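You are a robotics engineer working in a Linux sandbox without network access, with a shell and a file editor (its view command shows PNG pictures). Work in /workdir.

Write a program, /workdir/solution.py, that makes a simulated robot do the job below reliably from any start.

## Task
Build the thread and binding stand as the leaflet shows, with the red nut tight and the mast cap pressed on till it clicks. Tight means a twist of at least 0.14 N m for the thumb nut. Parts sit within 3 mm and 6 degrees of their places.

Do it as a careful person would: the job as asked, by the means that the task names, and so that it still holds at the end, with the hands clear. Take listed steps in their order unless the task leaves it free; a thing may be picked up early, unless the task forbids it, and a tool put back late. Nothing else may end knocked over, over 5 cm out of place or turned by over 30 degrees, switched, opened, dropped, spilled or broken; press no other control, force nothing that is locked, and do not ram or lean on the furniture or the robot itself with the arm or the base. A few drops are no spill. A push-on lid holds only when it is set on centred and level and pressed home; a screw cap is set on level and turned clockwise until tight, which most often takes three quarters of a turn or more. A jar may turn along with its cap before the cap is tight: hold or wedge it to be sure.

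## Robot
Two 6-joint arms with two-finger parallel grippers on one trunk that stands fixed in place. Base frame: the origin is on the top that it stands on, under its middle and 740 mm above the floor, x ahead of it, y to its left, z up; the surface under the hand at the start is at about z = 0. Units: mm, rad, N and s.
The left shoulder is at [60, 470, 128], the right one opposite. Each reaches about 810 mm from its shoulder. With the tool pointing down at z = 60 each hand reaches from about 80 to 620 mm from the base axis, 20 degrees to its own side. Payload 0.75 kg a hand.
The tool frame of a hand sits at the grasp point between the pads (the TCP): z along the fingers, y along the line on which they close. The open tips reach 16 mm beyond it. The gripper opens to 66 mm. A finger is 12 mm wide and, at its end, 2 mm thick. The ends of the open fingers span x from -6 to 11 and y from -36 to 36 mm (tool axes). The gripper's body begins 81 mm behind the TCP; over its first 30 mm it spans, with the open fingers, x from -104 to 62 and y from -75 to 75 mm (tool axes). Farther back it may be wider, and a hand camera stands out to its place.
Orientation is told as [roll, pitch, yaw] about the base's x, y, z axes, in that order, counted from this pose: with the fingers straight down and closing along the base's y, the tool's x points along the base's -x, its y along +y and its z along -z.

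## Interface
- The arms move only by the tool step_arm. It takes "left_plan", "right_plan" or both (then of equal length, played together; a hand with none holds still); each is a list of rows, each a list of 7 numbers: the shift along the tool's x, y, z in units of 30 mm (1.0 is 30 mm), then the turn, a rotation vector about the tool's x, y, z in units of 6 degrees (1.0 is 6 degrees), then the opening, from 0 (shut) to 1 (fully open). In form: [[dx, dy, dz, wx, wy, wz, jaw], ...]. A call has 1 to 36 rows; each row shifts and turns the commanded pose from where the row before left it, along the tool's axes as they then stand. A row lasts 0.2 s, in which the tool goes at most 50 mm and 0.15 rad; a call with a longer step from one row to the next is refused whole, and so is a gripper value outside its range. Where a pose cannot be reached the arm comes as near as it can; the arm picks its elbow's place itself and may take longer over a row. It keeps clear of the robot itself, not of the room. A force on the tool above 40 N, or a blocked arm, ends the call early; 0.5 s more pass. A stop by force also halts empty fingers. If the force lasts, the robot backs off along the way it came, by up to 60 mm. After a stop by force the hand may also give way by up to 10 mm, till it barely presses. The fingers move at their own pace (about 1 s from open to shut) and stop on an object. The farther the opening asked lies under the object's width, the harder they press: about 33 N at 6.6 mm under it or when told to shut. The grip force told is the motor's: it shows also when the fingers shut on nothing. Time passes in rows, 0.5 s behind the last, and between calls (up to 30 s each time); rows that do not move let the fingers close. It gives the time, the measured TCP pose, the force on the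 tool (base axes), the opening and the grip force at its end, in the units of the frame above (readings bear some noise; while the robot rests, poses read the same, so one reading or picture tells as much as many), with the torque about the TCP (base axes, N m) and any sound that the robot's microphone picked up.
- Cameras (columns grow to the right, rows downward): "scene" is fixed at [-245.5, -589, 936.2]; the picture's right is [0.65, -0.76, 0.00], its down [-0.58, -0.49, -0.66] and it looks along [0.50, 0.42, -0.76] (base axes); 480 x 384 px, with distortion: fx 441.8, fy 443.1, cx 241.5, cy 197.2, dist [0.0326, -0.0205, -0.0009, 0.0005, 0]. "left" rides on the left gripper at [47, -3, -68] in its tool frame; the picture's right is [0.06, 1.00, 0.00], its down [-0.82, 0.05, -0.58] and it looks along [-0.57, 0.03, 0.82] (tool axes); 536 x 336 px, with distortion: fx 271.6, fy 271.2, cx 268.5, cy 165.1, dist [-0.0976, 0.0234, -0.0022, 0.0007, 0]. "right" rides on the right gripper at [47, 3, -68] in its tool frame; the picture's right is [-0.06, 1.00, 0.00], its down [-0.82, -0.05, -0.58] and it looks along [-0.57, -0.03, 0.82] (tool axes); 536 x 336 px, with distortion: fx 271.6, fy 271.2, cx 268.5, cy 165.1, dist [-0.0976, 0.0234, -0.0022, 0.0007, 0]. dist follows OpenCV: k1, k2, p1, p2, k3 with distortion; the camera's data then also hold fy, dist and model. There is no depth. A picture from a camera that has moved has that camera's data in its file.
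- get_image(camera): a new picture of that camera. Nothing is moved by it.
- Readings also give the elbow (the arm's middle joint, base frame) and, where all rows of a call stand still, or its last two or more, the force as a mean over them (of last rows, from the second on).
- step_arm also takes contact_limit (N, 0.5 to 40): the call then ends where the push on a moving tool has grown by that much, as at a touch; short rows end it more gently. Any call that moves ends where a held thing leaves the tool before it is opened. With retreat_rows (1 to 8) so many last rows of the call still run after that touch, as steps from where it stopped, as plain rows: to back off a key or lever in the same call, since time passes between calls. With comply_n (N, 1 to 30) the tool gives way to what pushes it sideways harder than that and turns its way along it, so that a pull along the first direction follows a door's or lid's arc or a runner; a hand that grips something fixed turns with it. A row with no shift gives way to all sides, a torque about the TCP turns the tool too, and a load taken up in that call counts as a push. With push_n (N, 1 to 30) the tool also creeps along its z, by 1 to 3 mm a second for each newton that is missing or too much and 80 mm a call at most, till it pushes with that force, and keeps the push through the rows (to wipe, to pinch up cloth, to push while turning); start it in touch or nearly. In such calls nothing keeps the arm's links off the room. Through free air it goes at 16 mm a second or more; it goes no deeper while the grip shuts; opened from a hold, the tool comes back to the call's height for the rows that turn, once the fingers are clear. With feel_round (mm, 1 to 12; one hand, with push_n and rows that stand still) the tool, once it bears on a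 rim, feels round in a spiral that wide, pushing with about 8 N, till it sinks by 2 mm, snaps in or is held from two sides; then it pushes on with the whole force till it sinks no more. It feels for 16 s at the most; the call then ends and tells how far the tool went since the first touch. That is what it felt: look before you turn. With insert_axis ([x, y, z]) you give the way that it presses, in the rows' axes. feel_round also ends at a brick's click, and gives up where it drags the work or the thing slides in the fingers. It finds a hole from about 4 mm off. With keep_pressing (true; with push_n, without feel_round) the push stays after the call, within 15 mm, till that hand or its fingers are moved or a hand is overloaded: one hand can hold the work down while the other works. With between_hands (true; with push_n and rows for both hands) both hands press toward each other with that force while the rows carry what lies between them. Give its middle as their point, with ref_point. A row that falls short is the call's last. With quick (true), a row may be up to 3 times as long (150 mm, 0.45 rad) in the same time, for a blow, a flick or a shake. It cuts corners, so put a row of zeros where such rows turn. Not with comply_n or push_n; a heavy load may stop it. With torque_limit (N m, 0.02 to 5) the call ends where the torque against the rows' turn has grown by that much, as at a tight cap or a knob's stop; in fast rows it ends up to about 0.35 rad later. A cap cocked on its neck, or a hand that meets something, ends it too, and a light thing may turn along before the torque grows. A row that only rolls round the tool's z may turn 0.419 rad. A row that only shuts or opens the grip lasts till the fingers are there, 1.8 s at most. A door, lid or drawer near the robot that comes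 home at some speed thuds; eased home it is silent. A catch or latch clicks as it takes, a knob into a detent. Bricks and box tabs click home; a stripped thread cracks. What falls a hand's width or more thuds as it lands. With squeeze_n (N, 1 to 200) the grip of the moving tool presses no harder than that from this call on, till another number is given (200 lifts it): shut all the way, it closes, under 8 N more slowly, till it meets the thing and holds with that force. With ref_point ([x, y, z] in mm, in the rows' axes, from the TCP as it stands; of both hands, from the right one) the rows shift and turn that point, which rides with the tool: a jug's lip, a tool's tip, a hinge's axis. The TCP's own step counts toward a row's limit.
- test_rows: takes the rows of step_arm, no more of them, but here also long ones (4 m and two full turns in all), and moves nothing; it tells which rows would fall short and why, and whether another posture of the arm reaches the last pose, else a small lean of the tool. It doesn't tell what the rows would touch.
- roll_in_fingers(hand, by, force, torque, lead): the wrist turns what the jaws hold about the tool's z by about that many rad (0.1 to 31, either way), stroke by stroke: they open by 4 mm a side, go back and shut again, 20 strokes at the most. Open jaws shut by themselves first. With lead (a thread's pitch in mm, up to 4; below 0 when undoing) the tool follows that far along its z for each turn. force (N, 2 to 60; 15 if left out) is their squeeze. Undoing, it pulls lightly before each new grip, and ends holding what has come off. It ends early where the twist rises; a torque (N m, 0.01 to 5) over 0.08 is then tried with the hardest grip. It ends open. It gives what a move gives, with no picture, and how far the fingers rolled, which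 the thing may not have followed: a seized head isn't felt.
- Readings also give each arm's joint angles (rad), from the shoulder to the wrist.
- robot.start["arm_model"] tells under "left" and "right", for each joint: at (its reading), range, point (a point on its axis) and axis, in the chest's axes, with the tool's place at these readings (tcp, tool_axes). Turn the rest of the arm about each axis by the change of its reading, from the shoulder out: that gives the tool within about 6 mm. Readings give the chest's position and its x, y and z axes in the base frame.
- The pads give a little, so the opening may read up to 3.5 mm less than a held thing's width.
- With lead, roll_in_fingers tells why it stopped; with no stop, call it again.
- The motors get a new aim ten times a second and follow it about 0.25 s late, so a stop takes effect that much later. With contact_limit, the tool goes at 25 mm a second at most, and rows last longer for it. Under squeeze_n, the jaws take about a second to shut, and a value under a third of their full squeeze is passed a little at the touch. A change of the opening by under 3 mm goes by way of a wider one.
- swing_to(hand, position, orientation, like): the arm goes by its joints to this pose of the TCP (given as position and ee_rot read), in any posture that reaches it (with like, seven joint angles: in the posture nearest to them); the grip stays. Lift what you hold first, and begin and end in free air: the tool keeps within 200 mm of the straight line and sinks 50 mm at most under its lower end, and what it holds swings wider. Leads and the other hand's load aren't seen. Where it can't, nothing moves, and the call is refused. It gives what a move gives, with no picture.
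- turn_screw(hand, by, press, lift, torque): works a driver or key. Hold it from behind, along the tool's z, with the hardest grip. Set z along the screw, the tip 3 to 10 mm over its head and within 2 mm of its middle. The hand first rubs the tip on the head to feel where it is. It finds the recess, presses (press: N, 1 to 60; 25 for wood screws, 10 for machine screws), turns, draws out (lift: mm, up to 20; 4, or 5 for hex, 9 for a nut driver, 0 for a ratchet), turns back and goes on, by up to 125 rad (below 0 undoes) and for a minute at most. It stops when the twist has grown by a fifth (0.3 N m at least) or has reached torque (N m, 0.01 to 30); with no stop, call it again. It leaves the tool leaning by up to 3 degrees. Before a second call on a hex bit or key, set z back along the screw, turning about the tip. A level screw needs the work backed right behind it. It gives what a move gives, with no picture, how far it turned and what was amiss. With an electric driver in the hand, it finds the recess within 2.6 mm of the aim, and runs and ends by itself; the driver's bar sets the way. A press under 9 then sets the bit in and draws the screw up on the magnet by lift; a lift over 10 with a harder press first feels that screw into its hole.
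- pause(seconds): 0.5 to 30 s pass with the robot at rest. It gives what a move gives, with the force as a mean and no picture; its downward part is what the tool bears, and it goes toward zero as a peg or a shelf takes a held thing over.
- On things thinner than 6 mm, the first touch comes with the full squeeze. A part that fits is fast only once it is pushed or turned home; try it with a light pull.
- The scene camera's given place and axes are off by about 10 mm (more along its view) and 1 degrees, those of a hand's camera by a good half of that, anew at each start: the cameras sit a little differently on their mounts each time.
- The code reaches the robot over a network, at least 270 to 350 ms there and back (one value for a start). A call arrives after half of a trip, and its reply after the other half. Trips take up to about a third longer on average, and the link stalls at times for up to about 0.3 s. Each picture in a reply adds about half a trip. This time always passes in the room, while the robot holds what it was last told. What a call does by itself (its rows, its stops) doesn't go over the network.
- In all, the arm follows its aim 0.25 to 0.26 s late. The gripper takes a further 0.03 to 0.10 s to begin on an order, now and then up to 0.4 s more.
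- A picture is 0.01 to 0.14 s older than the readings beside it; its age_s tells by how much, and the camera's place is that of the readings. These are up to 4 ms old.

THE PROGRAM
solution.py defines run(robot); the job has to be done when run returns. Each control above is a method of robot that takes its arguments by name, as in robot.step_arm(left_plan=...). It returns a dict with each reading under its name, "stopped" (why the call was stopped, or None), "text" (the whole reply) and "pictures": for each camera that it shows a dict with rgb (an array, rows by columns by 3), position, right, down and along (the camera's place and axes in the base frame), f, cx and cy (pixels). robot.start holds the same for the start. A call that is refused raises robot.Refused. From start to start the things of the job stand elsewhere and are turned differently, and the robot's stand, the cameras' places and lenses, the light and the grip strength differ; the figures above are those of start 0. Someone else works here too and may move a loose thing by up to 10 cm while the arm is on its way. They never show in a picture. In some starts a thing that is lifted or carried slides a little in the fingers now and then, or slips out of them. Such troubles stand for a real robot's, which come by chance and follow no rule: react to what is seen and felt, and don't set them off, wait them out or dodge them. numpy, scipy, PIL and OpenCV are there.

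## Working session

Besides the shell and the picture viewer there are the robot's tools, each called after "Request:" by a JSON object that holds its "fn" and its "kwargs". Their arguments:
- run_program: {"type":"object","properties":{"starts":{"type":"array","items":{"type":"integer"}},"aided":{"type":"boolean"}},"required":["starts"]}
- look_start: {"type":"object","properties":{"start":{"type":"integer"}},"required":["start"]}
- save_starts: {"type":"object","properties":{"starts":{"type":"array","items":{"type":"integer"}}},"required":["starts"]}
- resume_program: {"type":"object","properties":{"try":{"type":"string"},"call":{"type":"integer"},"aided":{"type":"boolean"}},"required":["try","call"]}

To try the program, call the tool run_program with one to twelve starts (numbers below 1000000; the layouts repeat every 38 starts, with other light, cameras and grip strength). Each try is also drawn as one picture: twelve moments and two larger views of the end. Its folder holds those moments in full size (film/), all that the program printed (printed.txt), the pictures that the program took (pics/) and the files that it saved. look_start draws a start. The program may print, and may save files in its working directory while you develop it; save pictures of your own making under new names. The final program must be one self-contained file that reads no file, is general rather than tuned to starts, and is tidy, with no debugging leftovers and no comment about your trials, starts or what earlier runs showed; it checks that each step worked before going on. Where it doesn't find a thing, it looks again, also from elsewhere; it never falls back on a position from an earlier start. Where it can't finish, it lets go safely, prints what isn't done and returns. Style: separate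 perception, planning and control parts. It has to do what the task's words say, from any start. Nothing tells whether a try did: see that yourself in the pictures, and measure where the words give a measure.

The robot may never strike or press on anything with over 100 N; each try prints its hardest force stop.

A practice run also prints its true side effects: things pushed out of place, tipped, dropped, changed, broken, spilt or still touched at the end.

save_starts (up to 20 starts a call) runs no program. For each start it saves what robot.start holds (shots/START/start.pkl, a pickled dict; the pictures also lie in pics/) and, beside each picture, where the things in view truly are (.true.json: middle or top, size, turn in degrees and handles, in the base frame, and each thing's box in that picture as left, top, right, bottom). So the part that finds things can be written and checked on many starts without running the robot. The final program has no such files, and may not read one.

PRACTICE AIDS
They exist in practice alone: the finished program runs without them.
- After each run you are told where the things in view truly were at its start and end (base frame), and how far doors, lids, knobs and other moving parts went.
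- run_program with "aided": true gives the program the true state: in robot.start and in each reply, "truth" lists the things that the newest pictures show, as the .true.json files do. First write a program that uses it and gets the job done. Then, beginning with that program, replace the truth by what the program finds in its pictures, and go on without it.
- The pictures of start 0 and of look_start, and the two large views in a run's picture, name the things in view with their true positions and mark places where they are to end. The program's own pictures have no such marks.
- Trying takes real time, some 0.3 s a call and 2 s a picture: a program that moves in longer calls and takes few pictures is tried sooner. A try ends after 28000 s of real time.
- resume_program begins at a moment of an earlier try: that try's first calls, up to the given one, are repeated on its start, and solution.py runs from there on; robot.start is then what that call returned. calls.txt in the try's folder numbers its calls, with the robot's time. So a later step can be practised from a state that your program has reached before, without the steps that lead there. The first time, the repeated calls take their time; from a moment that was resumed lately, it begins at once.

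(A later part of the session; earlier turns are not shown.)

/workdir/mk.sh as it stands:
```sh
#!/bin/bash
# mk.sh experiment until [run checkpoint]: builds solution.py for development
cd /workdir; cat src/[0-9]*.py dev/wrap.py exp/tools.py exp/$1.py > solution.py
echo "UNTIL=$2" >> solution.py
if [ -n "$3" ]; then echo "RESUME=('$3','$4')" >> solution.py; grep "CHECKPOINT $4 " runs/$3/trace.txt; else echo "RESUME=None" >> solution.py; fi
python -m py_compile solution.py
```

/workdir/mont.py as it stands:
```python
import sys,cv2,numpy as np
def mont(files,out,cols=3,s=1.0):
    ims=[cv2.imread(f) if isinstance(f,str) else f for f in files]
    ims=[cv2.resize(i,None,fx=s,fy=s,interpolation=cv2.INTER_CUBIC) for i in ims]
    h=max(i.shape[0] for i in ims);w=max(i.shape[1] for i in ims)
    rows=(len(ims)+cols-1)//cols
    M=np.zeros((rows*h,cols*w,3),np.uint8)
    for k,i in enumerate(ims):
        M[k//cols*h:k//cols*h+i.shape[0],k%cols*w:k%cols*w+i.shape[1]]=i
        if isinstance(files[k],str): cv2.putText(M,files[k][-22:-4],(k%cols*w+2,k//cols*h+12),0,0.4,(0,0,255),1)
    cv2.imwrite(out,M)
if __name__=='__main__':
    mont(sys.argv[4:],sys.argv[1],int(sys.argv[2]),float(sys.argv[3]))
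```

Request:
{"fn": "run_program", "kwargs": {"starts": [38,39,40,41,42,43,44,45,46,47,48,49]}}

```text
start 38: the program ran to its end; ended at 1756 s after 852 calls; force stops 0; side effects: none; picture: runs/025_start38/film.png
truly, at the start (base frame, mm): spool pin middle [405.0, 90.0, 56.0], turned -90.0 degrees; cone plate middle [97.0, 271.0, 8.0], turned -28.0 degrees; foam ring middle [257.0, 233.0, 5.0], turned 45.0 degrees; cone holder middle [455.0, -18.0, 21.0], turned -1.0 degrees; blue thread cone middle [193.0, 402.0, 60.0], turned -123.0 degrees; spool pin middle [405.0, 42.0, 56.0], turned -90.0 degrees; cone plate middle [384.0, 232.0, 8.0], turned -84.0 degrees; foam ring middle [142.0, -346.0, 5.0], turned -144.0 degrees; cone holder middle [180.0, -156.0, 21.0], turned 46.0 degrees; yellow thread cone middle [412.0, 426.0, 60.0], turned 166.0 degrees; felt brake ring middle [396.0, -587.0, 4.0], turned -97.0 degrees; reel disc middle [290.0, -339.0, 8.0], turned -173.0 degrees; reel disc middle [447.0, -414.0, 8.0], turned 89.0 degrees; small binding roll middle [283.0, -488.0, 11.0], turned -80.0 degrees; brass collar middle [399.0, -286.0, 6.0], turned 160.0 degrees; square mast middle [405.0, 138.0, 129.0], turned -90.0 degrees
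truly, at the end (base frame, mm): cone plate middle [290.0, 97.0, 40.0], turned -15.0 degrees; blue thread cone middle [291.0, 97.0, 105.0], turned -154.0 degrees; cone plate middle [290.0, -27.0, 40.0], turned -85.0 degrees; foam ring middle [290.0, -28.0, 40.0], turned -145.0 degrees; yellow thread cone middle [291.0, -27.0, 105.0], turned 106.0 degrees; reel disc middle [290.0, -170.0, 65.0], turned -158.0 degrees; reel disc middle [290.0, -170.0, 40.0], turned 120.0 degrees; brass collar middle [290.0, -170.0, 78.0], turned 175.0 degrees; square mast middle [290.0, 35.0, 138.0], turned -180.0 degrees; guide arm middle [290.0, 35.0, 246.0], turned -90.0 degrees; thumb nut middle [290.0, -170.0, 93.0], turned 66.0 degrees; mast cap middle [290.0, 35.0, 261.0], turned 138.0 degrees
The stand is built, with the nut tight and the cap clicked on.

start 39: the program ran to its end; ended at 1759 s after 833 calls; force stops 0; side effects: none; picture: runs/025_start39/film.png
truly, at the start (base frame, mm): spool pin middle [475.0, 157.0, 56.0], turned -90.0 degrees; cone plate middle [199.0, 207.0, 8.0], turned -62.0 degrees; foam ring middle [167.0, -69.0, 5.0], turned 126.0 degrees; cone holder middle [100.0, -251.0, 21.0], turned -26.0 degrees; blue thread cone middle [363.0, 306.0, 60.0], turned -101.0 degrees; spool pin middle [475.0, 109.0, 56.0], turned -90.0 degrees; cone plate middle [358.0, 431.0, 8.0], turned 152.0 degrees; foam ring middle [169.0, 97.0, 5.0], turned 176.0 degrees; cone holder middle [173.0, -223.0, 21.0], turned -172.0 degrees; yellow thread cone middle [533.0, 294.0, 60.0], turned -173.0 degrees; felt brake ring middle [137.0, -362.0, 4.0], turned -28.0 degrees; reel disc middle [328.0, -285.0, 8.0], turned -90.0 degrees; reel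 disc middle [494.0, -284.0, 8.0], turned -89.0 degrees; small binding roll middle [368.0, -579.0, 11.0], turned 175.0 degrees; brass collar middle [398.0, -435.0, 6.0], turned -168.0 degrees; square mast middle [475.0, 205.0, 129.0], turned -90.0 degrees
truly, at the end (base frame, mm): cone plate middle [340.0, 148.0, 40.0], turned -47.0 degrees; foam ring middle [340.0, 23.0, 40.0], turned 168.0 degrees; blue thread cone middle [341.0, 148.0, 105.0], turned -129.0 degrees; cone plate middle [340.0, 24.0, 40.0], turned 91.0 degrees; foam ring middle [339.0, 147.0, 40.0], turned -136.0 degrees; yellow thread cone middle [338.0, 23.0, 105.0], turned -173.0 degrees; reel disc middle [340.0, -120.0, 40.0], turned -64.0 degrees; reel disc middle [340.0, -120.0, 65.0], turned -60.0 degrees; brass collar middle [340.0, -120.0, 78.0], turned -156.0 degrees; square mast middle [340.0, 85.0, 138.0], turned -180.0 degrees; guide arm middle [340.0, 85.0, 246.0], turned -91.0 degrees; thumb nut middle [340.0, -120.0, 93.0], turned 56.0 degrees; mast cap middle [340.0, 85.0, 261.0], turned -151.0 degrees; pin block middle [475.0, 157.0, 19.0], turned -90.0 degrees
The stand is built, with the nut tight and the cap clicked on.

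start 40: the program ran to its end; ended at 1673 s after 802 calls; force stops 0; side effects: none; picture: runs/025_start40/film.png
truly, at the start (base frame, mm): spool pin middle [416.0, 168.0, 56.0], turned -81.0 degrees; cone plate middle [252.0, 376.0, 8.0], turned 148.0 degrees; foam ring middle [149.0, 168.0, 5.0], turned 73.0 degrees; cone holder middle [152.0, -1.0, 21.0], turned -169.0 degrees; blue thread cone middle [76.0, 325.0, 60.0], turned 92.0 degrees; cone plate middle [415.0, 346.0, 8.0], turned -6.0 degrees; foam ring middle [91.0, 75.0, 5.0], turned -90.0 degrees; cone holder middle [141.0, -138.0, 21.0], turned 27.0 degrees; yellow thread cone middle [507.0, 526.0, 60.0], turned -157.0 degrees; felt brake ring middle [407.0, -450.0, 4.0], turned 35.0 degrees; reel disc middle [281.0, -239.0, 8.0], turned -91.0 degrees; reel disc middle [438.0, -217.0, 8.0], turned -2.0 degrees; small binding roll middle [226.0, -461.0, 11.0], turned -132.0 degrees; brass collar middle [340.0, -404.0, 6.0], turned -13.0 degrees; square mast middle [409.0, 215.0, 129.0], turned -81.0 degrees; guide arm middle [442.0, -34.0, 6.0], turned -14.0 degrees
truly, at the end (base frame, mm): cone plate middle [290.0, 73.0, 40.0], turned 118.0 degrees; blue thread cone middle [289.0, 197.0, 105.0], turned 136.0 degrees; cone plate middle [290.0, 197.0, 40.0], turned -34.0 degrees; foam ring middle [290.0, 72.0, 40.0], turned -150.0 degrees; yellow thread cone middle [289.0, 72.0, 105.0], turned 142.0 degrees; reel disc middle [290.0, -70.0, 65.0], turned -76.0 degrees; reel disc middle [290.0, -70.0, 40.0], turned 28.0 degrees; small binding roll middle [290.0, -70.0, 46.0], turned -11.0 degrees; brass collar middle [290.0, -70.0, 78.0], turned 30.0 degrees; square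 mast middle [290.0, 135.0, 138.0], turned -90.0 degrees; guide arm middle [290.0, 135.0, 246.0], turned 90.0 degrees; thumb nut middle [290.0, -70.0, 93.0], turned 47.0 degrees; mast cap middle [290.0, 135.0, 261.0], turned -104.0 degrees; pin block middle [416.0, 168.0, 19.0], turned -81.0 degrees
The stand is built, with the nut tight and the cap clicked on.

start 41: the program ran to its end; ended at 917 s after 444 calls; force stops 0; side effects: none; picture: runs/025_start41/film.png
truly, at the start (base frame, mm): spool pin middle [450.0, -39.0, 56.0], turned -87.0 degrees; cone plate middle [323.0, 114.0, 8.0], turned -87.0 degrees; foam ring middle [220.0, 273.0, 5.0], turned 176.0 degrees; cone holder middle [190.0, -460.0, 21.0], turned -42.0 degrees; blue thread cone middle [344.0, 299.0, 60.0], turned -100.0 degrees; spool pin middle [452.0, -87.0, 56.0], turned -87.0 degrees; cone plate middle [451.0, 160.0, 8.0], turned -104.0 degrees; foam ring middle [203.0, -49.0, 5.0], turned 122.0 degrees; cone holder middle [523.0, -240.0, 21.0], turned -92.0 degrees; yellow thread cone middle [566.0, 78.0, 60.0], turned 160.0 degrees; felt brake ring middle [456.0, -705.0, 4.0], turned 139.0 degrees; reel disc middle [303.0, -440.0, 8.0], turned -88.0 degrees; reel disc middle [485.0, -465.0, 8.0], turned -88.0 degrees; small binding roll middle [329.0, -660.0, 11.0], turned 46.0 degrees; brass collar middle [491.0, -574.0, 6.0], turned -129.0 degrees; square mast middle [447.0, 9.0, 129.0], turned -87.0 degrees
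truly, at the end (base frame, mm): cone plate middle [340.0, -127.0, 40.0], turned -100.0 degrees; foam ring middle [340.0, -126.0, 40.0], turned 87.0 degrees; blue thread cone middle [339.0, -3.0, 105.0], turned -131.0 degrees; cone plate middle [339.0, -3.0, 40.0], turned -120.0 degrees; foam ring middle [339.0, -4.0, 40.0], turned 150.0 degrees; yellow thread cone middle [341.0, -126.0, 105.0], turned 145.0 degrees; felt brake ring middle [456.0, -705.0, 4.0], turned 139.0 degrees; reel disc middle [303.0, -440.0, 8.0], turned -88.0 degrees; reel disc middle [485.0, -465.0, 8.0], turned -88.0 degrees; small binding roll middle [329.0, -660.0, 11.0], turned 46.0 degrees; brass collar middle [491.0, -574.0, 6.0], turned -129.0 degrees; square mast middle [447.0, 10.0, 129.0], turned -87.0 degrees; guide arm middle [491.0, -332.0, 6.0], turned 36.0 degrees; thumb nut middle [329.0, -557.0, 8.0], turned -94.0 degrees; mast cap middle [106.0, -212.0, 8.0], turned 60.0 degrees; stand foot middle [340.0, -147.0, 49.0], turned -90.0 degrees
Stopped because the felt is out of reach. Not mounted: felt, disc, roll, disc, collar, nut, mast, guide, cap.

start 42: the program ran to its end; ended at 1719 s after 815 calls; force stops 0; side effects: none; picture: runs/025_start42/film.png
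truly, at the start (base frame, mm): spool pin middle [451.0, 102.0, 56.0], turned -85.0 degrees; cone plate middle [470.0, 472.0, 8.0], turned 32.0 degrees; foam ring middle [98.0, 294.0, 5.0], turned -75.0 degrees; cone holder middle [126.0, -314.0, 21.0], turned -67.0 degrees; blue thread cone middle [274.0, 460.0, 60.0], turned -5.0 degrees; spool pin middle [455.0, 54.0, 56.0], turned -85.0 degrees; cone plate middle [448.0, 265.0, 8.0], turned -78.0 degrees; foam ring middle [291.0, 257.0, 5.0], turned -27.0 degrees; cone holder middle [88.0, -88.0, 21.0], turned -59.0 degrees; yellow thread cone middle [574.0, 138.0, 60.0], turned -123.0 degrees; reel disc middle [324.0, -339.0, 8.0], turned -86.0 degrees; reel disc middle [500.0, -336.0, 8.0], turned -82.0 degrees; small binding roll middle [303.0, -568.0, 11.0], turned -96.0 degrees; brass collar middle [164.0, -74.0, 6.0], turned 119.0 degrees; square mast middle [446.0, 150.0, 129.0], turned -85.0 degrees; guide arm middle [228.0, 69.0, 6.0], turned -107.0 degrees
truly, at the end (base frame, mm): cone plate middle [339.0, 97.0, 40.0], turned -26.0 degrees; foam ring middle [340.0, -27.0, 40.0], turned 165.0 degrees; blue thread cone middle [338.0, 97.0, 105.0], turned -64.0 degrees; cone plate middle [340.0, -27.0, 40.0], turned -105.0 degrees; yellow thread cone middle [338.0, -26.0, 105.0], turned -153.0 degrees; reel disc middle [340.0, -170.0, 65.0], turned -71.0 degrees; reel disc middle [340.0, -170.0, 40.0], turned -54.0 degrees; small binding roll middle [340.0, -170.0, 46.0], turned -35.0 degrees; brass collar middle [340.0, -170.0, 78.0], turned 89.0 degrees; square mast middle [340.0, 35.0, 138.0], turned -180.0 degrees; guide arm middle [340.0, 35.0, 246.0], turned 90.0 degrees; thumb nut middle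 [340.0, -170.0, 93.0], turned 60.0 degrees; mast cap middle [340.0, 35.0, 261.0], turned -24.0 degrees
The stand is built, with the nut tight and the cap clicked on.

start 43: the program ran to its end; ended at 1571 s after 762 calls; force stops 0; side effects: none; picture: runs/025_start43/film.png
truly, at the start (base frame, mm): spool pin middle [461.0, 108.0, 56.0], turned -99.0 degrees; cone plate middle [392.0, 335.0, 8.0], turned 56.0 degrees; cone holder middle [279.0, -297.0, 21.0], turned 177.0 degrees; blue thread cone middle [517.0, 264.0, 60.0], turned -152.0 degrees; spool pin middle [454.0, 61.0, 56.0], turned -99.0 degrees; cone plate middle [190.0, 187.0, 8.0], turned 5.0 degrees; foam ring middle [91.0, -83.0, 5.0], turned 76.0 degrees; cone holder middle [140.0, -215.0, 21.0], turned 31.0 degrees; yellow thread cone middle [217.0, 378.0, 60.0], turned -124.0 degrees; felt brake ring middle [495.0, -304.0, 4.0], turned -168.0 degrees; reel disc middle [328.0, -411.0, 8.0], turned 105.0 degrees; reel disc middle [496.0, -435.0, 8.0], turned -177.0 degrees; small binding roll middle [509.0, -595.0, 11.0], turned 20.0 degrees; brass collar middle [450.0, -129.0, 6.0], turned 0.0 degrees; square mast middle [469.0, 155.0, 129.0], turned -99.0 degrees; guide arm middle [496.0, -82.0, 6.0], turned -175.0 degrees
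truly, at the end (base frame, mm): cone plate middle [340.0, -27.0, 40.0], turned 26.0 degrees; foam ring middle [340.0, 98.0, 40.0], turned -52.0 degrees; blue thread cone middle [340.0, 98.0, 105.0], turned 177.0 degrees; cone plate middle [340.0, 98.0, 40.0], turned 5.0 degrees; foam ring middle [340.0, -27.0, 40.0], turned 150.0 degrees; yellow thread cone middle [340.0, -25.0, 105.0], turned -155.0 degrees; reel disc middle [340.0, -170.0, 65.0], turned 135.0 degrees; reel disc middle [340.0, -170.0, 40.0], turned -132.0 degrees; brass collar middle [340.0, -170.0, 78.0], turned -16.0 degrees; square mast middle [340.0, 35.0, 138.0], turned -179.0 degrees; guide arm middle [340.0, 35.0, 246.0], turned -89.0 degrees; thumb nut middle [340.0, -170.0, 93.0], turned -141.0 degrees; mast cap middle [340.0, 35.0, 261.0], turned -155.0 degrees
The stand is built, with the nut tight and the cap clicked on.

start 44: the program ran to its end; ended at 1827 s after 877 calls; force stops 0; side effects: none; picture: runs/025_start44/film.png
truly, at the start (base frame, mm): spool pin middle [531.0, 33.0, 56.0], turned -95.0 degrees; cone plate middle [353.0, 268.0, 8.0], turned 159.0 degrees; foam ring middle [103.0, 151.0, 5.0], turned 61.0 degrees; cone holder middle [505.0, -74.0, 21.0], turned 82.0 degrees; blue thread cone middle [378.0, 416.0, 60.0], turned 11.0 degrees; spool pin middle [526.0, -15.0, 56.0], turned -95.0 degrees; cone plate middle [557.0, 206.0, 8.0], turned -1.0 degrees; foam ring middle [213.0, 56.0, 5.0], turned -171.0 degrees; cone holder middle [223.0, -42.0, 21.0], turned 109.0 degrees; yellow thread cone middle [488.0, 322.0, 60.0], turned 111.0 degrees; felt brake ring middle [235.0, -499.0, 4.0], turned 107.0 degrees; reel disc middle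 [346.0, -390.0, 8.0], turned -93.0 degrees; reel disc middle [495.0, -395.0, 8.0], turned -90.0 degrees; small binding roll middle [418.0, -534.0, 11.0], turned -106.0 degrees; brass collar middle [479.0, -277.0, 6.0], turned -158.0 degrees; square mast middle [535.0, 81.0, 129.0], turned -95.0 degrees
truly, at the end (base frame, mm): cone plate middle [340.0, 47.0, 40.0], turned 128.0 degrees; blue thread cone middle [342.0, 47.0, 105.0], turned -34.0 degrees; cone plate middle [340.0, -76.0, 40.0], turned -32.0 degrees; foam ring middle [339.0, -77.0, 40.0], turned -158.0 degrees; yellow thread cone middle [339.0, -75.0, 105.0], turned 66.0 degrees; reel disc middle [340.0, -220.0, 40.0], turned -63.0 degrees; reel disc middle [340.0, -220.0, 65.0], turned -90.0 degrees; small binding roll middle [339.0, -221.0, 46.0], turned -45.0 degrees; brass collar middle [340.0, -219.0, 78.0], turned -99.0 degrees; square mast middle [340.0, -15.0, 138.0], turned -180.0 degrees; guide arm middle [340.0, -14.0, 246.0], turned -90.0 degrees; thumb nut middle [340.0, -220.0, 93.0], turned -134.0 degrees; mast cap middle [340.0, -15.0, 261.0], turned -122.0 degrees; stand foot middle [340.0, -97.0, 49.0], turned -90.0 degrees
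The stand is built, with the nut tight and the cap clicked on.

start 45: the program ran to its end; ended at 1703 s after 856 calls; force stops 0; side effects: none; picture: runs/025_start45/film.png
truly, at the start (base frame, mm): spool pin middle [491.0, 129.0, 56.0], turned -65.0 degrees; cone plate middle [70.0, 181.0, 8.0], turned 25.0 degrees; foam ring middle [185.0, 90.0, 5.0], turned 3.0 degrees; cone holder middle [108.0, 14.0, 21.0], turned -154.0 degrees; blue thread cone middle [648.0, 227.0, 60.0], turned -150.0 degrees; spool pin middle [511.0, 86.0, 56.0], turned -65.0 degrees; cone plate middle [318.0, 296.0, 8.0], turned 151.0 degrees; foam ring middle [183.0, 2.0, 5.0], turned 0.0 degrees; cone holder middle [115.0, -72.0, 21.0], turned 175.0 degrees; yellow thread cone middle [321.0, 462.0, 60.0], turned -172.0 degrees; felt brake ring middle [536.0, -528.0, 4.0], turned -147.0 degrees; reel disc middle [337.0, -304.0, 8.0], turned 11.0 degrees; reel disc middle [495.0, -295.0, 8.0], turned -90.0 degrees; small binding roll middle [302.0, -467.0, 11.0], turned 96.0 degrees; brass collar middle [218.0, -69.0, 6.0], turned 113.0 degrees; square mast middle [471.0, 173.0, 129.0], turned -65.0 degrees
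truly, at the end (base frame, mm): cone plate middle [340.0, 147.0, 40.0], turned 68.0 degrees; blue thread cone middle [340.0, 147.0, 105.0], turned -163.0 degrees; cone plate middle [341.0, 23.0, 40.0], turned 119.0 degrees; yellow thread cone middle [339.0, 24.0, 105.0], turned 127.0 degrees; reel disc middle [340.0, -120.0, 40.0], turned 27.0 degrees; reel disc middle [340.0, -120.0, 65.0], turned -59.0 degrees; brass collar middle [340.0, -120.0, 78.0], turned 39.0 degrees; square mast middle [340.0, 85.0, 138.0], turned -90.0 degrees; guide arm middle [340.0, 85.0, 246.0], turned -90.0 degrees; thumb nut middle [340.0, -120.0, 93.0], turned 127.0 degrees; mast cap middle [340.0, 85.0, 261.0], turned 171.0 degrees
The stand is built, with the nut tight and the cap clicked on.

start 46: the program ran to its end; ended at 1705 s after 852 calls; force stops 0; side effects: none; picture: runs/025_start46/film.png
truly, at the start (base frame, mm): spool pin middle [473.0, 150.0, 56.0], turned -62.0 degrees; cone plate middle [340.0, 284.0, 8.0], turned 178.0 degrees; foam ring middle [127.0, 112.0, 5.0], turned -118.0 degrees; cone holder middle [123.0, -167.0, 21.0], turned 54.0 degrees; blue thread cone middle [309.0, 413.0, 60.0], turned 101.0 degrees; spool pin middle [496.0, 108.0, 56.0], turned -62.0 degrees; cone plate middle [486.0, 302.0, 8.0], turned -105.0 degrees; foam ring middle [213.0, 7.0, 5.0], turned -134.0 degrees; cone holder middle [221.0, -73.0, 21.0], turned -23.0 degrees; yellow thread cone middle [346.0, 513.0, 60.0], turned 96.0 degrees; reel disc middle [181.0, -300.0, 8.0], turned -31.0 degrees; reel disc middle [469.0, -322.0, 8.0], turned -87.0 degrees; small binding roll middle [305.0, -544.0, 11.0], turned 64.0 degrees; brass collar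 middle [244.0, -133.0, 6.0], turned -136.0 degrees; square mast middle [451.0, 193.0, 129.0], turned -62.0 degrees; guide arm middle [471.0, -85.0, 6.0], turned -113.0 degrees
truly, at the end (base frame, mm): cone plate middle [340.0, 24.0, 40.0], turned 131.0 degrees; blue thread cone middle [341.0, 149.0, 105.0], turned 71.0 degrees; cone plate middle [340.0, 147.0, 40.0], turned -136.0 degrees; foam ring middle [339.0, 24.0, 40.0], turned -119.0 degrees; yellow thread cone middle [340.0, 23.0, 105.0], turned 21.0 degrees; reel disc middle [340.0, -120.0, 65.0], turned -46.0 degrees; reel disc middle [340.0, -120.0, 40.0], turned -56.0 degrees; brass collar middle [340.0, -120.0, 78.0], turned 87.0 degrees; square mast middle [340.0, 85.0, 138.0], turned -90.0 degrees; guide arm middle [340.0, 85.0, 246.0], turned -92.0 degrees; thumb nut middle [340.0, -120.0, 93.0], turned 56.0 degrees; mast cap middle [340.0, 85.0, 261.0], turned 11.0 degrees; pin block middle [473.0, 150.0, 19.0], turned -62.0 degrees
The stand is built, with the nut tight and the cap clicked on.

start 47: the program ran to its end; ended at 1635 s after 795 calls; force stops 0; side effects: none; picture: runs/025_start47/film.png
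truly, at the start (base frame, mm): spool pin middle [475.0, 245.0, 56.0], turned -90.0 degrees; cone plate middle [332.0, 387.0, 8.0], turned -176.0 degrees; foam ring middle [85.0, 167.0, 5.0], turned -144.0 degrees; cone holder middle [224.0, 364.0, 21.0], turned 167.0 degrees; blue thread cone middle [604.0, 226.0, 60.0], turned -169.0 degrees; spool pin middle [475.0, 197.0, 56.0], turned -90.0 degrees; cone plate middle [448.0, 393.0, 8.0], turned -83.0 degrees; foam ring middle [91.0, -53.0, 5.0], turned -170.0 degrees; cone holder middle [128.0, 18.0, 21.0], turned -5.0 degrees; yellow thread cone middle [496.0, 561.0, 60.0], turned -5.0 degrees; felt brake ring middle [493.0, -361.0, 4.0], turned -25.0 degrees; reel disc middle [288.0, -221.0, 8.0], turned -97.0 degrees; reel disc middle [448.0, -232.0, 8.0], turned -98.0 degrees; small binding roll middle [376.0, -374.0, 11.0], turned 171.0 degrees; brass collar middle [542.0, 44.0, 6.0], turned 179.0 degrees; square mast middle [475.0, 293.0, 129.0], turned -90.0 degrees
truly, at the end (base frame, mm): cone plate middle [339.0, 123.0, 40.0], turned 152.0 degrees; foam ring middle [338.0, 248.0, 40.0], turned -175.0 degrees; blue thread cone middle [340.0, 247.0, 105.0], turned 147.0 degrees; cone plate middle [339.0, 247.0, 40.0], turned -114.0 degrees; yellow thread cone middle [339.0, 125.0, 105.0], turned -79.0 degrees; reel disc middle [340.0, -20.0, 65.0], turned -76.0 degrees; reel disc middle [340.0, -20.0, 40.0], turned -66.0 degrees; small binding roll middle [341.0, -21.0, 46.0], turned -143.0 degrees; square mast middle [340.0, 185.0, 138.0], turned -180.0 degrees; guide arm middle [340.0, 185.0, 246.0], turned -90.0 degrees; thumb nut middle [340.0, -20.0, 93.0], turned 150.0 degrees; mast cap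 middle [340.0, 185.0, 261.0], turned 111.0 degrees; pin block middle [475.0, 245.0, 19.0], turned -90.0 degrees; stand foot middle [340.0, 103.0, 49.0], turned -90.0 degrees
The stand is built, with the nut tight and the cap clicked on.

start 48: the program ran to its end; ended at 808 s after 247 calls; force stops 0; side effects: none; picture: runs/025_start48/film.png
truly, at the start (base frame, mm): spool pin middle [460.0, 39.0, 56.0], turned -59.0 degrees; cone plate middle [163.0, 213.0, 8.0], turned -9.0 degrees; foam ring middle [144.0, 17.0, 5.0], turned -117.0 degrees; cone holder middle [159.0, -164.0, 21.0], turned 98.0 degrees; blue thread cone middle [350.0, 243.0, 60.0], turned 118.0 degrees; spool pin middle [484.0, -2.0, 56.0], turned -59.0 degrees; cone plate middle [517.0, 222.0, 8.0], turned 119.0 degrees; foam ring middle [104.0, -93.0, 5.0], turned 106.0 degrees; cone holder middle [488.0, -94.0, 21.0], turned -145.0 degrees; yellow thread cone middle [332.0, 373.0, 60.0], turned -20.0 degrees; reel disc middle [217.0, -419.0, 8.0], turned -86.0 degrees; reel disc middle [434.0, -286.0, 8.0], turned -87.0 degrees; small binding roll middle [-6.0, -236.0, 11.0], turned -150.0 degrees; brass collar middle [182.0, -246.0, 6.0], turned 32.0 degrees; square mast middle [435.0, 80.0, 129.0], turned -59.0 degrees; guide arm middle [442.0, -159.0, 6.0], turned 10.0 degrees
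truly, at the end (base frame, mm): spool pin middle [290.0, 47.0, 65.0], turned -55.0 degrees; cone plate middle [163.0, 213.0, 8.0], turned -9.0 degrees; foam ring middle [144.0, 17.0, 5.0], turned -117.0 degrees; cone holder middle [159.0, -164.0, 21.0], turned 98.0 degrees; blue thread cone middle [350.0, 243.0, 60.0], turned 118.0 degrees; spool pin middle [484.0, -2.0, 56.0], turned -59.0 degrees; cone plate middle [517.0, 222.0, 8.0], turned 119.0 degrees; foam ring middle [104.0, -93.0, 5.0], turned 106.0 degrees; cone holder middle [488.0, -94.0, 21.0], turned -145.0 degrees; yellow thread cone middle [332.0, 373.0, 60.0], turned -20.0 degrees; felt brake ring middle [463.0, -442.0, 4.0], turned -142.0 degrees; reel disc middle [217.0, -419.0, 8.0], turned -86.0 degrees; reel disc middle [434.0, -286.0, 8.0], turned -87.0 degrees; small binding roll middle [-6.0, -236.0, 11.0], turned -150.0 degrees; brass collar middle [182.0, -246.0, 6.0], turned 32.0 degrees; square mast middle [435.0, 80.0, 129.0], turned -59.0 degrees
Stopped because the pin is out of reach. Not mounted: pin, plate, plate, foam, foam, holder, holder, blue cone, yellow cone, felt, disc, roll, disc, collar, nut, mast, guide, cap.

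start 49: the program ran to its end; ended at 1620 s after 809 calls; force stops 0; side effects: none; picture: runs/025_start49/film.png
truly, at the start (base frame, mm): spool pin middle [413.0, 37.0, 56.0], turned -96.0 degrees; cone plate middle [93.0, 185.0, 8.0], turned -77.0 degrees; foam ring middle [103.0, 9.0, 5.0], turned -34.0 degrees; cone holder middle [164.0, -193.0, 21.0], turned -107.0 degrees; blue thread cone middle [559.0, 125.0, 60.0], turned -5.0 degrees; spool pin middle [408.0, -11.0, 56.0], turned -96.0 degrees; cone plate middle [330.0, 252.0, 8.0], turned 136.0 degrees; foam ring middle [37.0, -98.0, 5.0], turned -29.0 degrees; cone holder middle [71.0, -264.0, 21.0], turned -4.0 degrees; yellow thread cone middle [481.0, 234.0, 60.0], turned -100.0 degrees; felt brake ring middle [426.0, -460.0, 4.0], turned 61.0 degrees; reel disc middle [268.0, -368.0, 8.0], turned 179.0 degrees; reel disc middle [447.0, -334.0, 8.0], turned -92.0 degrees; small binding roll middle [443.0, -582.0, 11.0], turned -133.0 degrees; brass collar middle [402.0, -163.0, 6.0], turned -95.0 degrees; square mast middle [418.0, 84.0, 129.0], turned -96.0 degrees
truly, at the end (base frame, mm): cone plate middle [290.0, -27.0, 40.0], turned -47.0 degrees; blue thread cone middle [290.0, 99.0, 105.0], turned -35.0 degrees; cone plate middle [290.0, 98.0, 40.0], turned 121.0 degrees; foam ring middle [291.0, -27.0, 40.0], turned -118.0 degrees; yellow thread cone middle [289.0, -27.0, 105.0], turned -130.0 degrees; reel disc middle [290.0, -170.0, 65.0], turned -166.0 degrees; reel disc middle [290.0, -170.0, 40.0], turned -49.0 degrees; brass collar middle [290.0, -170.0, 78.0], turned -64.0 degrees; square mast middle [290.0, 35.0, 138.0], turned -179.0 degrees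; guide arm middle [290.0, 35.0, 246.0], turned -91.0 degrees; thumb nut middle [290.0, -170.0, 93.0], turned 153.0 degrees; mast cap middle [290.0, 35.0, 261.0], turned 171.0 degrees
The stand is built, with the nut tight and the cap clicked on.
```

```bash
cd /workdir; ls runs/025_start48 runs/025_start48/pics | head -30; sed -n '1,3p;40,250p' runs/025_start48/calls.txt | cut -c1-110 | awk '{print}' | head -150
```

```text
runs/025_start48:
calls.txt
film
film.png
pics
printed.txt
solution.py

runs/025_start48/pics:
000_left.json
000_left.png
000_right.json
000_right.png
000_scene.json
000_scene.png
010_left.json
010_left.png
011_right.json
011_right.png
014_left.json
014_left.png
015_right.json
015_right.png
018_left.json
018_left.png
019_right.json
019_right.png
021_left.json
021_left.png
022_right.json
1 1.2 s step_arm
2 5.2 s step_arm
3 6.3 s swing_to
40 55.7 s step_arm
41 56.1 s get_image
42 56.7 s get_image
43 89.6 s step_arm
44 90.7 s swing_to
45 94.3 s step_arm
46 94.8 s get_image
47 97.8 s step_arm
48 98.3 s get_image
49 101.3 s step_arm
50 102.8 s step_arm
51 105.3 s step_arm
52 105.7 s get_image
53 109.5 s step_arm
54 109.9 s get_image
55 112.4 s step_arm
56 116.5 s step_arm
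57 116.9 s get_image
58 125.2 s step_arm
59 125.6 s get_image
60 128.4 s step_arm
61 130.1 s step_arm
62 131.4 s step_arm
63 132.7 s step_arm
64 134.1 s step_arm
65 135.4 s step_arm
66 137.2 s step_arm
67 138.4 s step_arm
68 138.9 s get_image
69 141.7 s step_arm
70 144.2 s step_arm
71 144.7 s get_image
72 153.7 s step_arm
73 154.9 s swing_to
74 158.3 s step_arm
75 158.7 s get_image
76 164.5 s step_arm
77 165.7 s swing_to
78 169.6 s step_arm
79 170.0 s get_image
80 174.7 s step_arm
81 175.9 s swing_to
82 180.1 s step_arm
83 180.5 s get_image
84 185.7 s step_arm
85 186.8 s swing_to
86 191.9 s step_arm
87 192.4 s get_image
88 211.8 s step_arm
89 212.9 s swing_to
90 216.6 s step_arm
91 216.9 s get_image
92 220.8 s step_arm
93 221.9 s swing_to
94 227.1 s step_arm
95 227.5 s get_image
96 233.9 s step_arm
97 235.0 s swing_to
98 242.8 s step_arm
99 243.2 s get_image
100 263.5 s step_arm
101 264.6 s swing_to
102 268.0 s step_arm
103 268.4 s get_image
104 272.6 s step_arm
105 273.8 s swing_to
106 277.6 s step_arm
107 277.9 s get_image
108 283.0 s step_arm
109 283.4 s get_image
110 300.8 s step_arm
111 301.9 s swing_to
112 305.9 s step_arm
113 306.2 s get_image
114 310.4 s step_arm
115 311.6 s swing_to
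116 317.6 s step_arm
117 317.9 s get_image
118 324.7 s step_arm
119 325.8 s swing_to
120 332.3 s step_arm
121 332.7 s get_image
122 352.1 s step_arm
123 352.5 s get_image
124 357.4 s step_arm
125 358.4 s swing_to
126 361.9 s step_arm
127 362.3 s get_image
128 367.0 s step_arm
129 368.1 s swing_to
130 372.8 s step_arm
131 373.2 s get_image
132 390.2 s step_arm
133 391.3 s swing_to
134 395.2 s step_arm
135 395.6 s get_image
136 400.3 s step_arm
137 401.4 s swing_to
138 405.2 s step_arm
139 405.6 s get_image
140 411.0 s step_arm
141 411.4 s get_image
142 426.8 s step_arm
143 428.0 s swing_to
144 431.5 s step_arm
145 432.0 s get_image
146 436.3 s step_arm
147 437.4 s swing_to
148 441.0 s step_arm
149 441.4 s get_image
150 444.2 s step_arm
151 444.6 s get_image
152 458.9 s step_arm
153 460.1 s swing_to
154 463.6 s step_arm
155 463.9 s get_image
156 467.7 s step_arm
157 468.8 s swing_to
158 475.1 s step_arm
159 475.5 s get_image
160 485.0 s step_arm
161 486.1 s step_arm
162 486.5 s get_image
163 503.4 s step_arm
164 503.8 s get_image
165 507.2 s step_arm
166 508.3 s swing_to
167 511.9 s step_arm
168 512.3 s get_image
169 521.2 s step_arm
170 521.6 s get_image
171 536.6 s step_arm
172 536.9 s get_image
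173 541.9 s step_arm
174 543.0 s swing_to
175 547.1 s step_arm
176 547.5 s get_image
177 556.4 s step_arm
178 556.8 s get_image
179 580.0 s step_arm
180 581.2 s swing_to
181 581.6 s test_rows
182 582.9 s test_rows
183 584.4 s test_rows
184 587.5 s step_arm
185 587.9 s get_image
186 590.3 s step_arm
```

View /workdir/runs/025_start48/film.png

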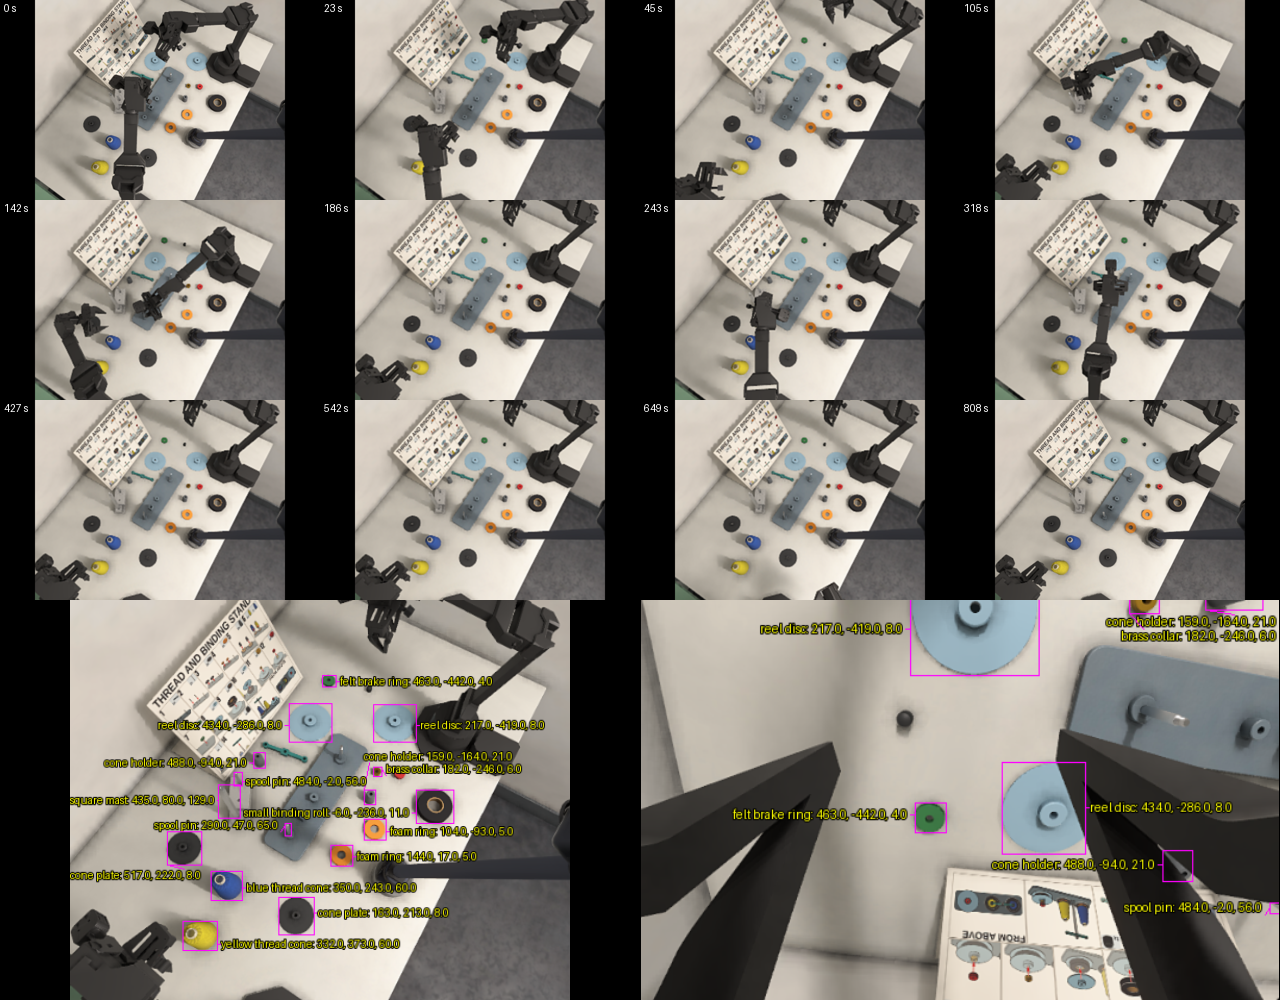

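```bash
cd /workdir; python - <<'E'
import cv2,numpy as np,glob
fs=[glob.glob('runs/025_start48/pics/%03d_*.png'%n)[0] for n in (46,48,71,75,79,83)]
ims=[cv2.resize(cv2.imread(f),None,fx=1.3,fy=1.3) for f in fs]
cv2.imwrite('v/a.png',np.vstack([np.hstack(ims[:3]),np.hstack(ims[3:])])); print(fs)
E
cat runs/025_start48/pics/075_*.json; cat dev/lib.py
```

```text
import glob,pickle,json,sys,time
sys.path.insert(0,'/workdir')
for f in sorted(glob.glob('/workdir/src/[0-9]*.py')): exec(compile(open(f).read(),f,'exec'))
from mont import mont
np.set_printoptions(precision=2,suppress=True,linewidth=200)
KIND={'spool pin':'pin','cone plate':'plate','foam ring':'foam','cone holder':'holder','blue thread cone':'blue cone','yellow thread cone':'yellow cone','felt brake ring':'felt','reel disc':'disc','small binding roll':'roll','brass collar':'collar','square mast':'mast','guide arm':'guide'}
def truth(s): return [(KIND[t['name']],np.array([*t['centre'][:2],t['foot_top_z'][0]]),np.radians(t['yaw']+90)) for t in json.load(open(f'/workdir/shots/{s%38}/pics/000_scene.true.json'))['things']]
def load(run): return pickle.load(open(f'/workdir/runs/{run}/log.pkl','rb'))
def overlay(pic,fits,k=2):
    im=cv2.resize(np.clip(pic.image,0,255).astype(np.uint8)[...,::-1],None,fx=k,fy=k,interpolation=cv2.INTER_CUBIC)
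    for c in cv2.findContours(pic.blocked,cv2.RETR_LIST,cv2.CHAIN_APPROX_NONE)[0]: cv2.polylines(im,[c*k],True,(0,200,0))
    for f,ok,label in fits:
        if not len(f.local): continue
        U=pic.project(to_world(f.frame,f.local))
        for u in U: cv2.circle(im,tuple(((u+.5)*k*16-8).astype(int)),9,(255,0,255) if ok else (0,0,255),-1,cv2.LINE_AA,4)
        cv2.putText(im,label,tuple((U.mean(0)*k+[8,-8]).astype(int)),0,.4,(255,0,0),1)
    return im
def pics_of(log):
    out=[]
    for r in log:
        if 'left_opening' in r and 'right_opening' in r: last=r
        for h,d in r['pictures'].items():
            if h!='scene': out.append(Picture(h,d,last[h+'_opening'],arm_at(last,OTHER[h])))
    return out
def show(pic,k=1): return overlay(pic,[(f,ok,'%s %.2f %.0f'%(n,f.support,f.surprise)) for f,ok,n in pic.fits],k)
def stream(path):
    f=open(path,'rb')
    while 1:
        try: yield pickle.load(f)
        except EOFError: return
def calls(run): return stream(f'/workdir/runs/{run}/calls.pkl')
class Replay:
    """Gives back a run's recorded replies in order."""
    class Refused(Exception): pass
    def __init__(s,run):
        s.it=calls(run); s.start=next(s.it)[3]; s.n=0
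    def __getattr__(s,name):
        def call(**kw):
            n,nm,k,r=next(s.it); s.n=n; assert nm==name,(n,nm,name); return r
        return call

def arm_at(r,side):
    c,rad=arm_balls(link_frames(SHOULDERS[side],solve_joints(SHOULDERS[side],tool_reading(r,side))),np.vstack([HAND_BALLS,finger_balls(66)])); return Balls(c[0],rad)
def survey_log(run):
    import os
    if os.path.exists(f'/workdir/runs/{run}/log.pkl'): return load(run)
    return [r for n,nm,k,r in calls(run) if n<=39]Traceback (most recent call last):
  File "<stdin>", line 2, in <module>
IndexError: list index out of range
cat: 'runs/025_start48/pics/075_*.json': No such file or directory
```

View /workdir/v/a.png

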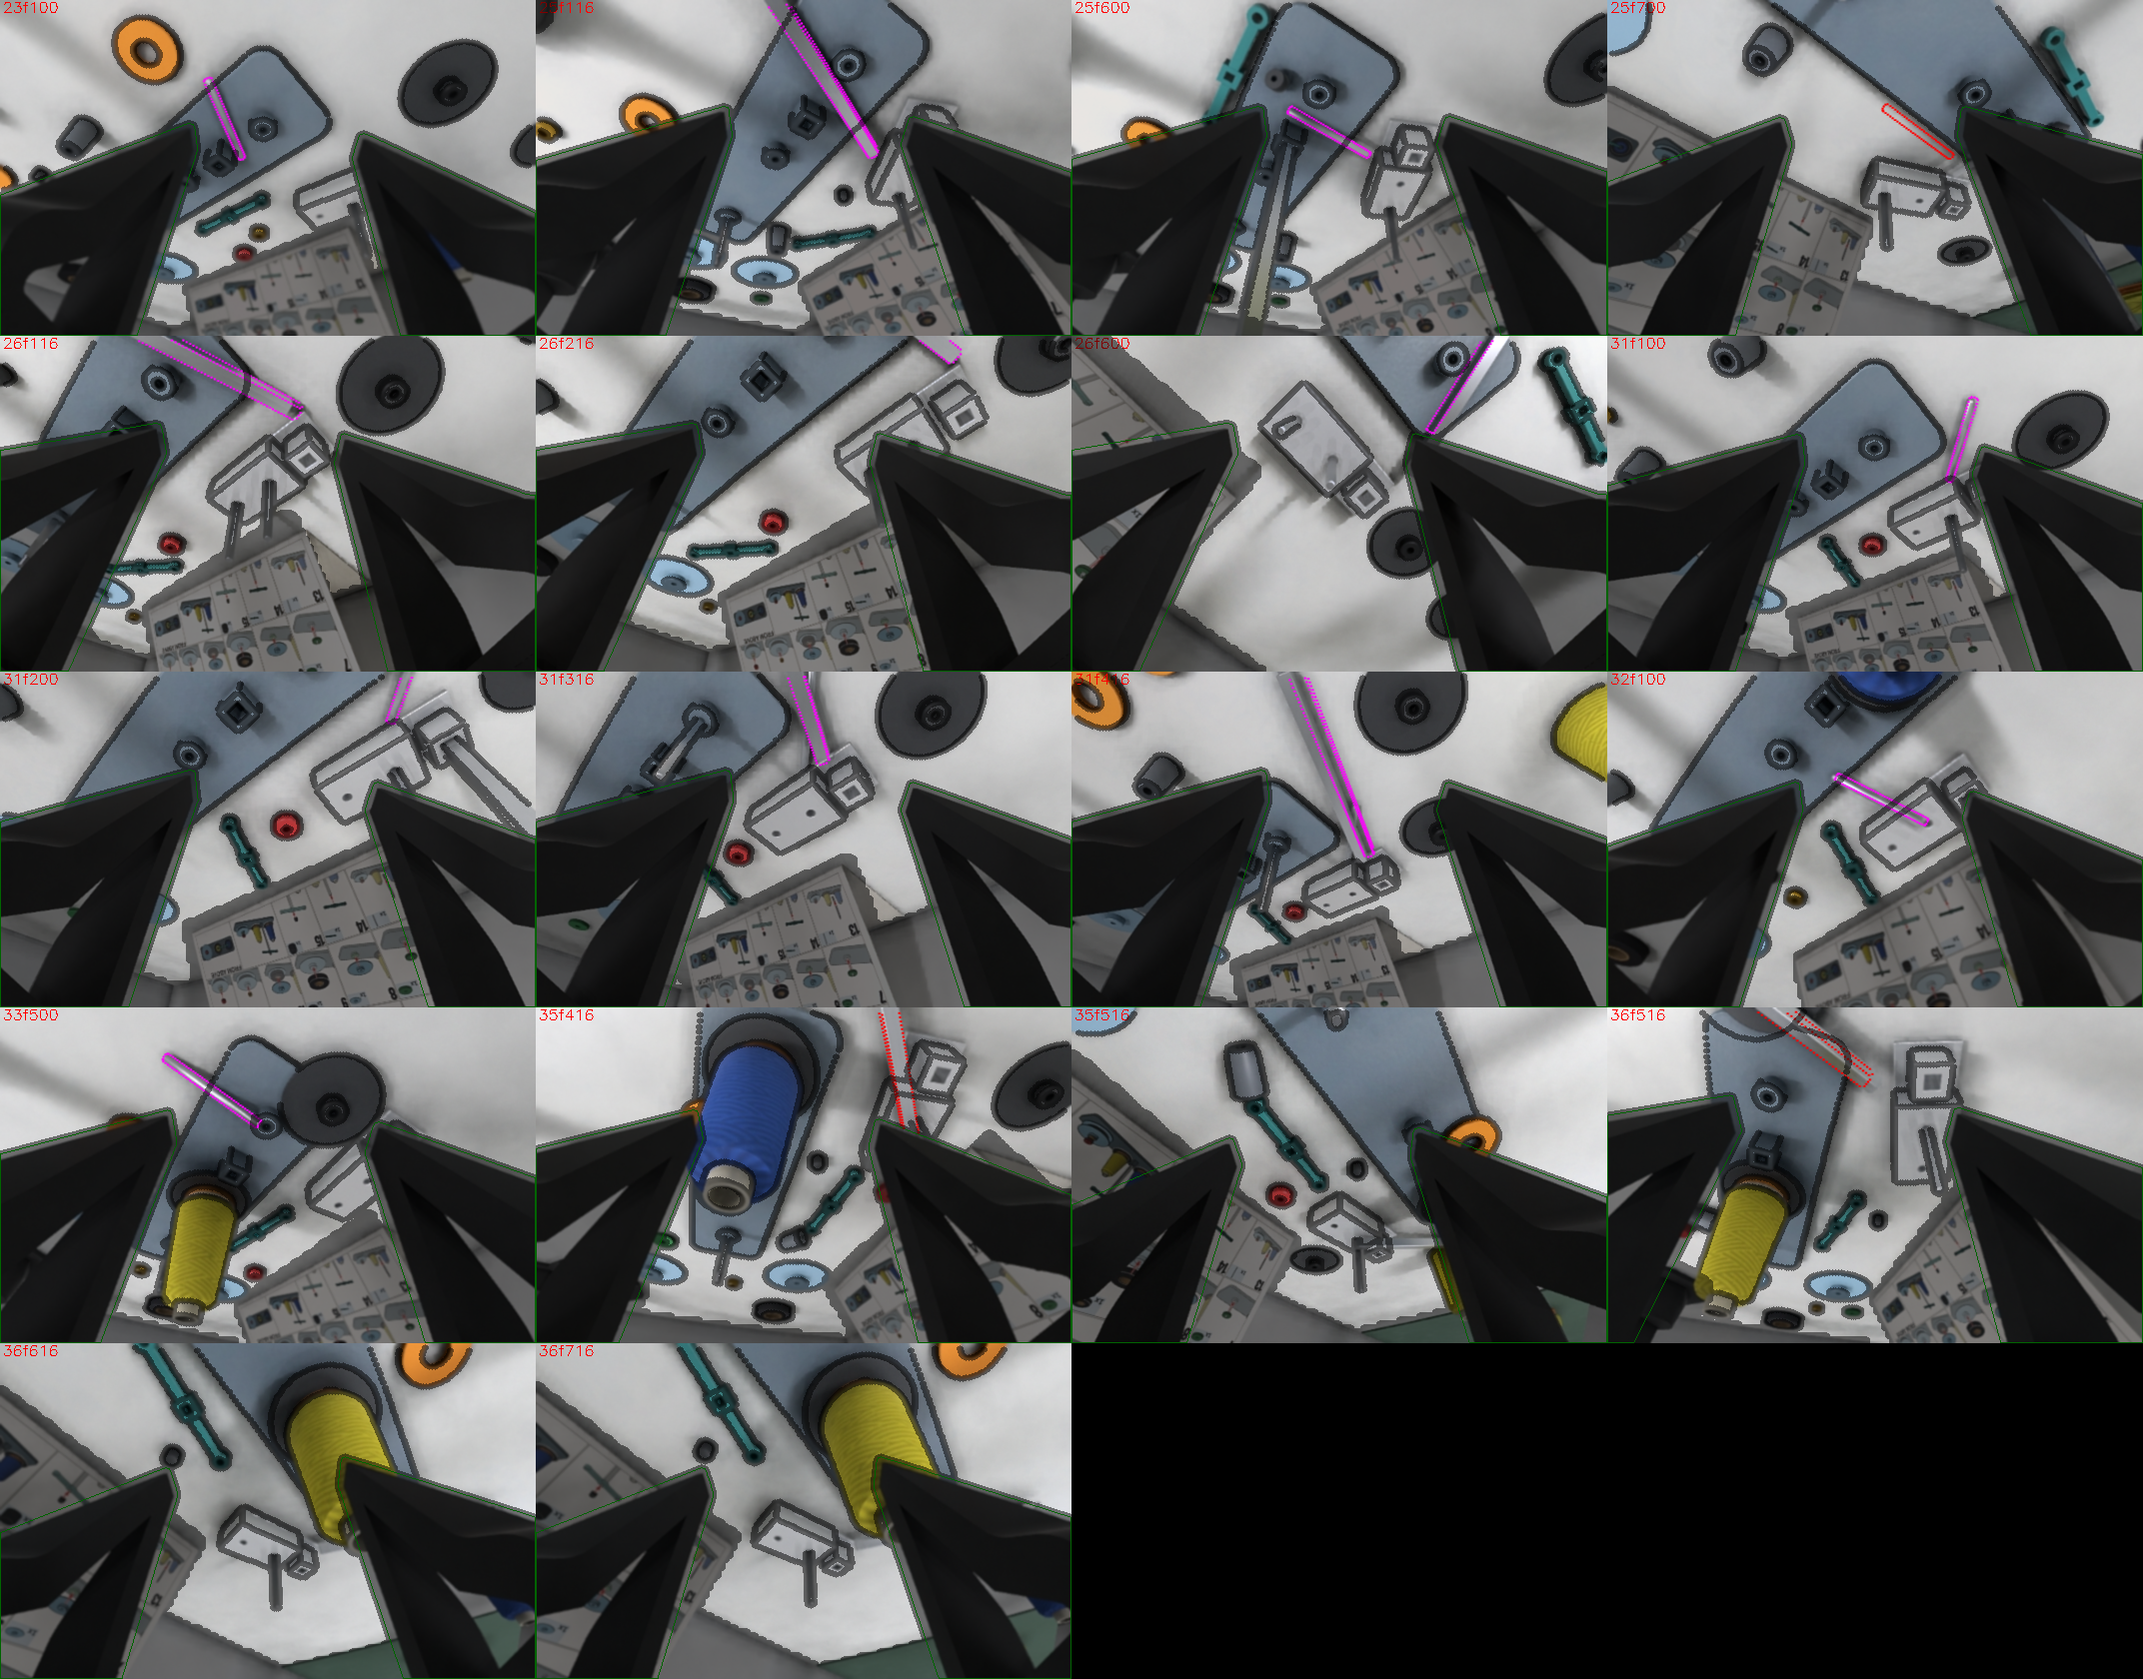

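```bash
cd /workdir; ls runs/025_start48/pics/*.png | sed 's/.*\///;s/.png//' | tr '\n' ' '; echo; cat exp/e8.py | head -20; ./mk.sh e7 "{3:range(0),10:range(2)}"
```

```text
000_left 000_right 000_scene 010_left 011_right 014_left 015_right 018_left 019_right 021_left 022_right 025_left 026_right 028_left 029_right 032_left 033_right 035_left 036_right 039_left 040_right 042_left 043_right 046_left 047_right 049_left 050_right 055_right 058_right 063_right 065_right 069_left 072_left 082_left 086_left 091_right 096_left 101_right 106_left 111_left 116_right 121_left 126_left 131_left 133_left 138_right 143_left 147_right 150_right 154_left 159_right 164_right 168_right 170_right 175_left 179_left 181_left 186_left 190_left 194_left 196_left 201_left 203_left 205_left 210_left 212_left 220_left 222_left 226_left 231_left 234_left 236_left 241_left 243_left 249_left 251_left 255_left 257_left 263_left 265_left 269_left 271_left 285_left 
def which(robot):
    k=np.r_[robot.start['left_position'],robot.start['right_position']]
    return min(range(38),key=lambda s:(lambda d:norm(np.r_[d['left_position'],d['right_position']]-k))(pickle.load(open(f'/workdir/shots/{s}/start.pkl','rb'))))
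def run(robot):
    robot=Rec(robot)
    try:
        if RESUME: job=restore(*RESUME)
        else:
            job=Job(robot); job.start=which(robot); survey(job.world,list(job.hands.values())); checkpoint(job,'0'); note('start',job.start,job.world.walls,[(k,[round(t.evidence,1) for t in job.world.all(k)]) for k in SHAPES if job.world.all(k)])
        for i in UNTIL[job.start]:
            if i<job.done: continue
            note('=====',i,STEPS[i].kind); job.carry_out(STEPS[i]); job.done=i+1; checkpoint(job,str(job.done))
    except Exception as e: note('CRASH',traceback.format_exc()); print('crash',repr(e)[:100])
```

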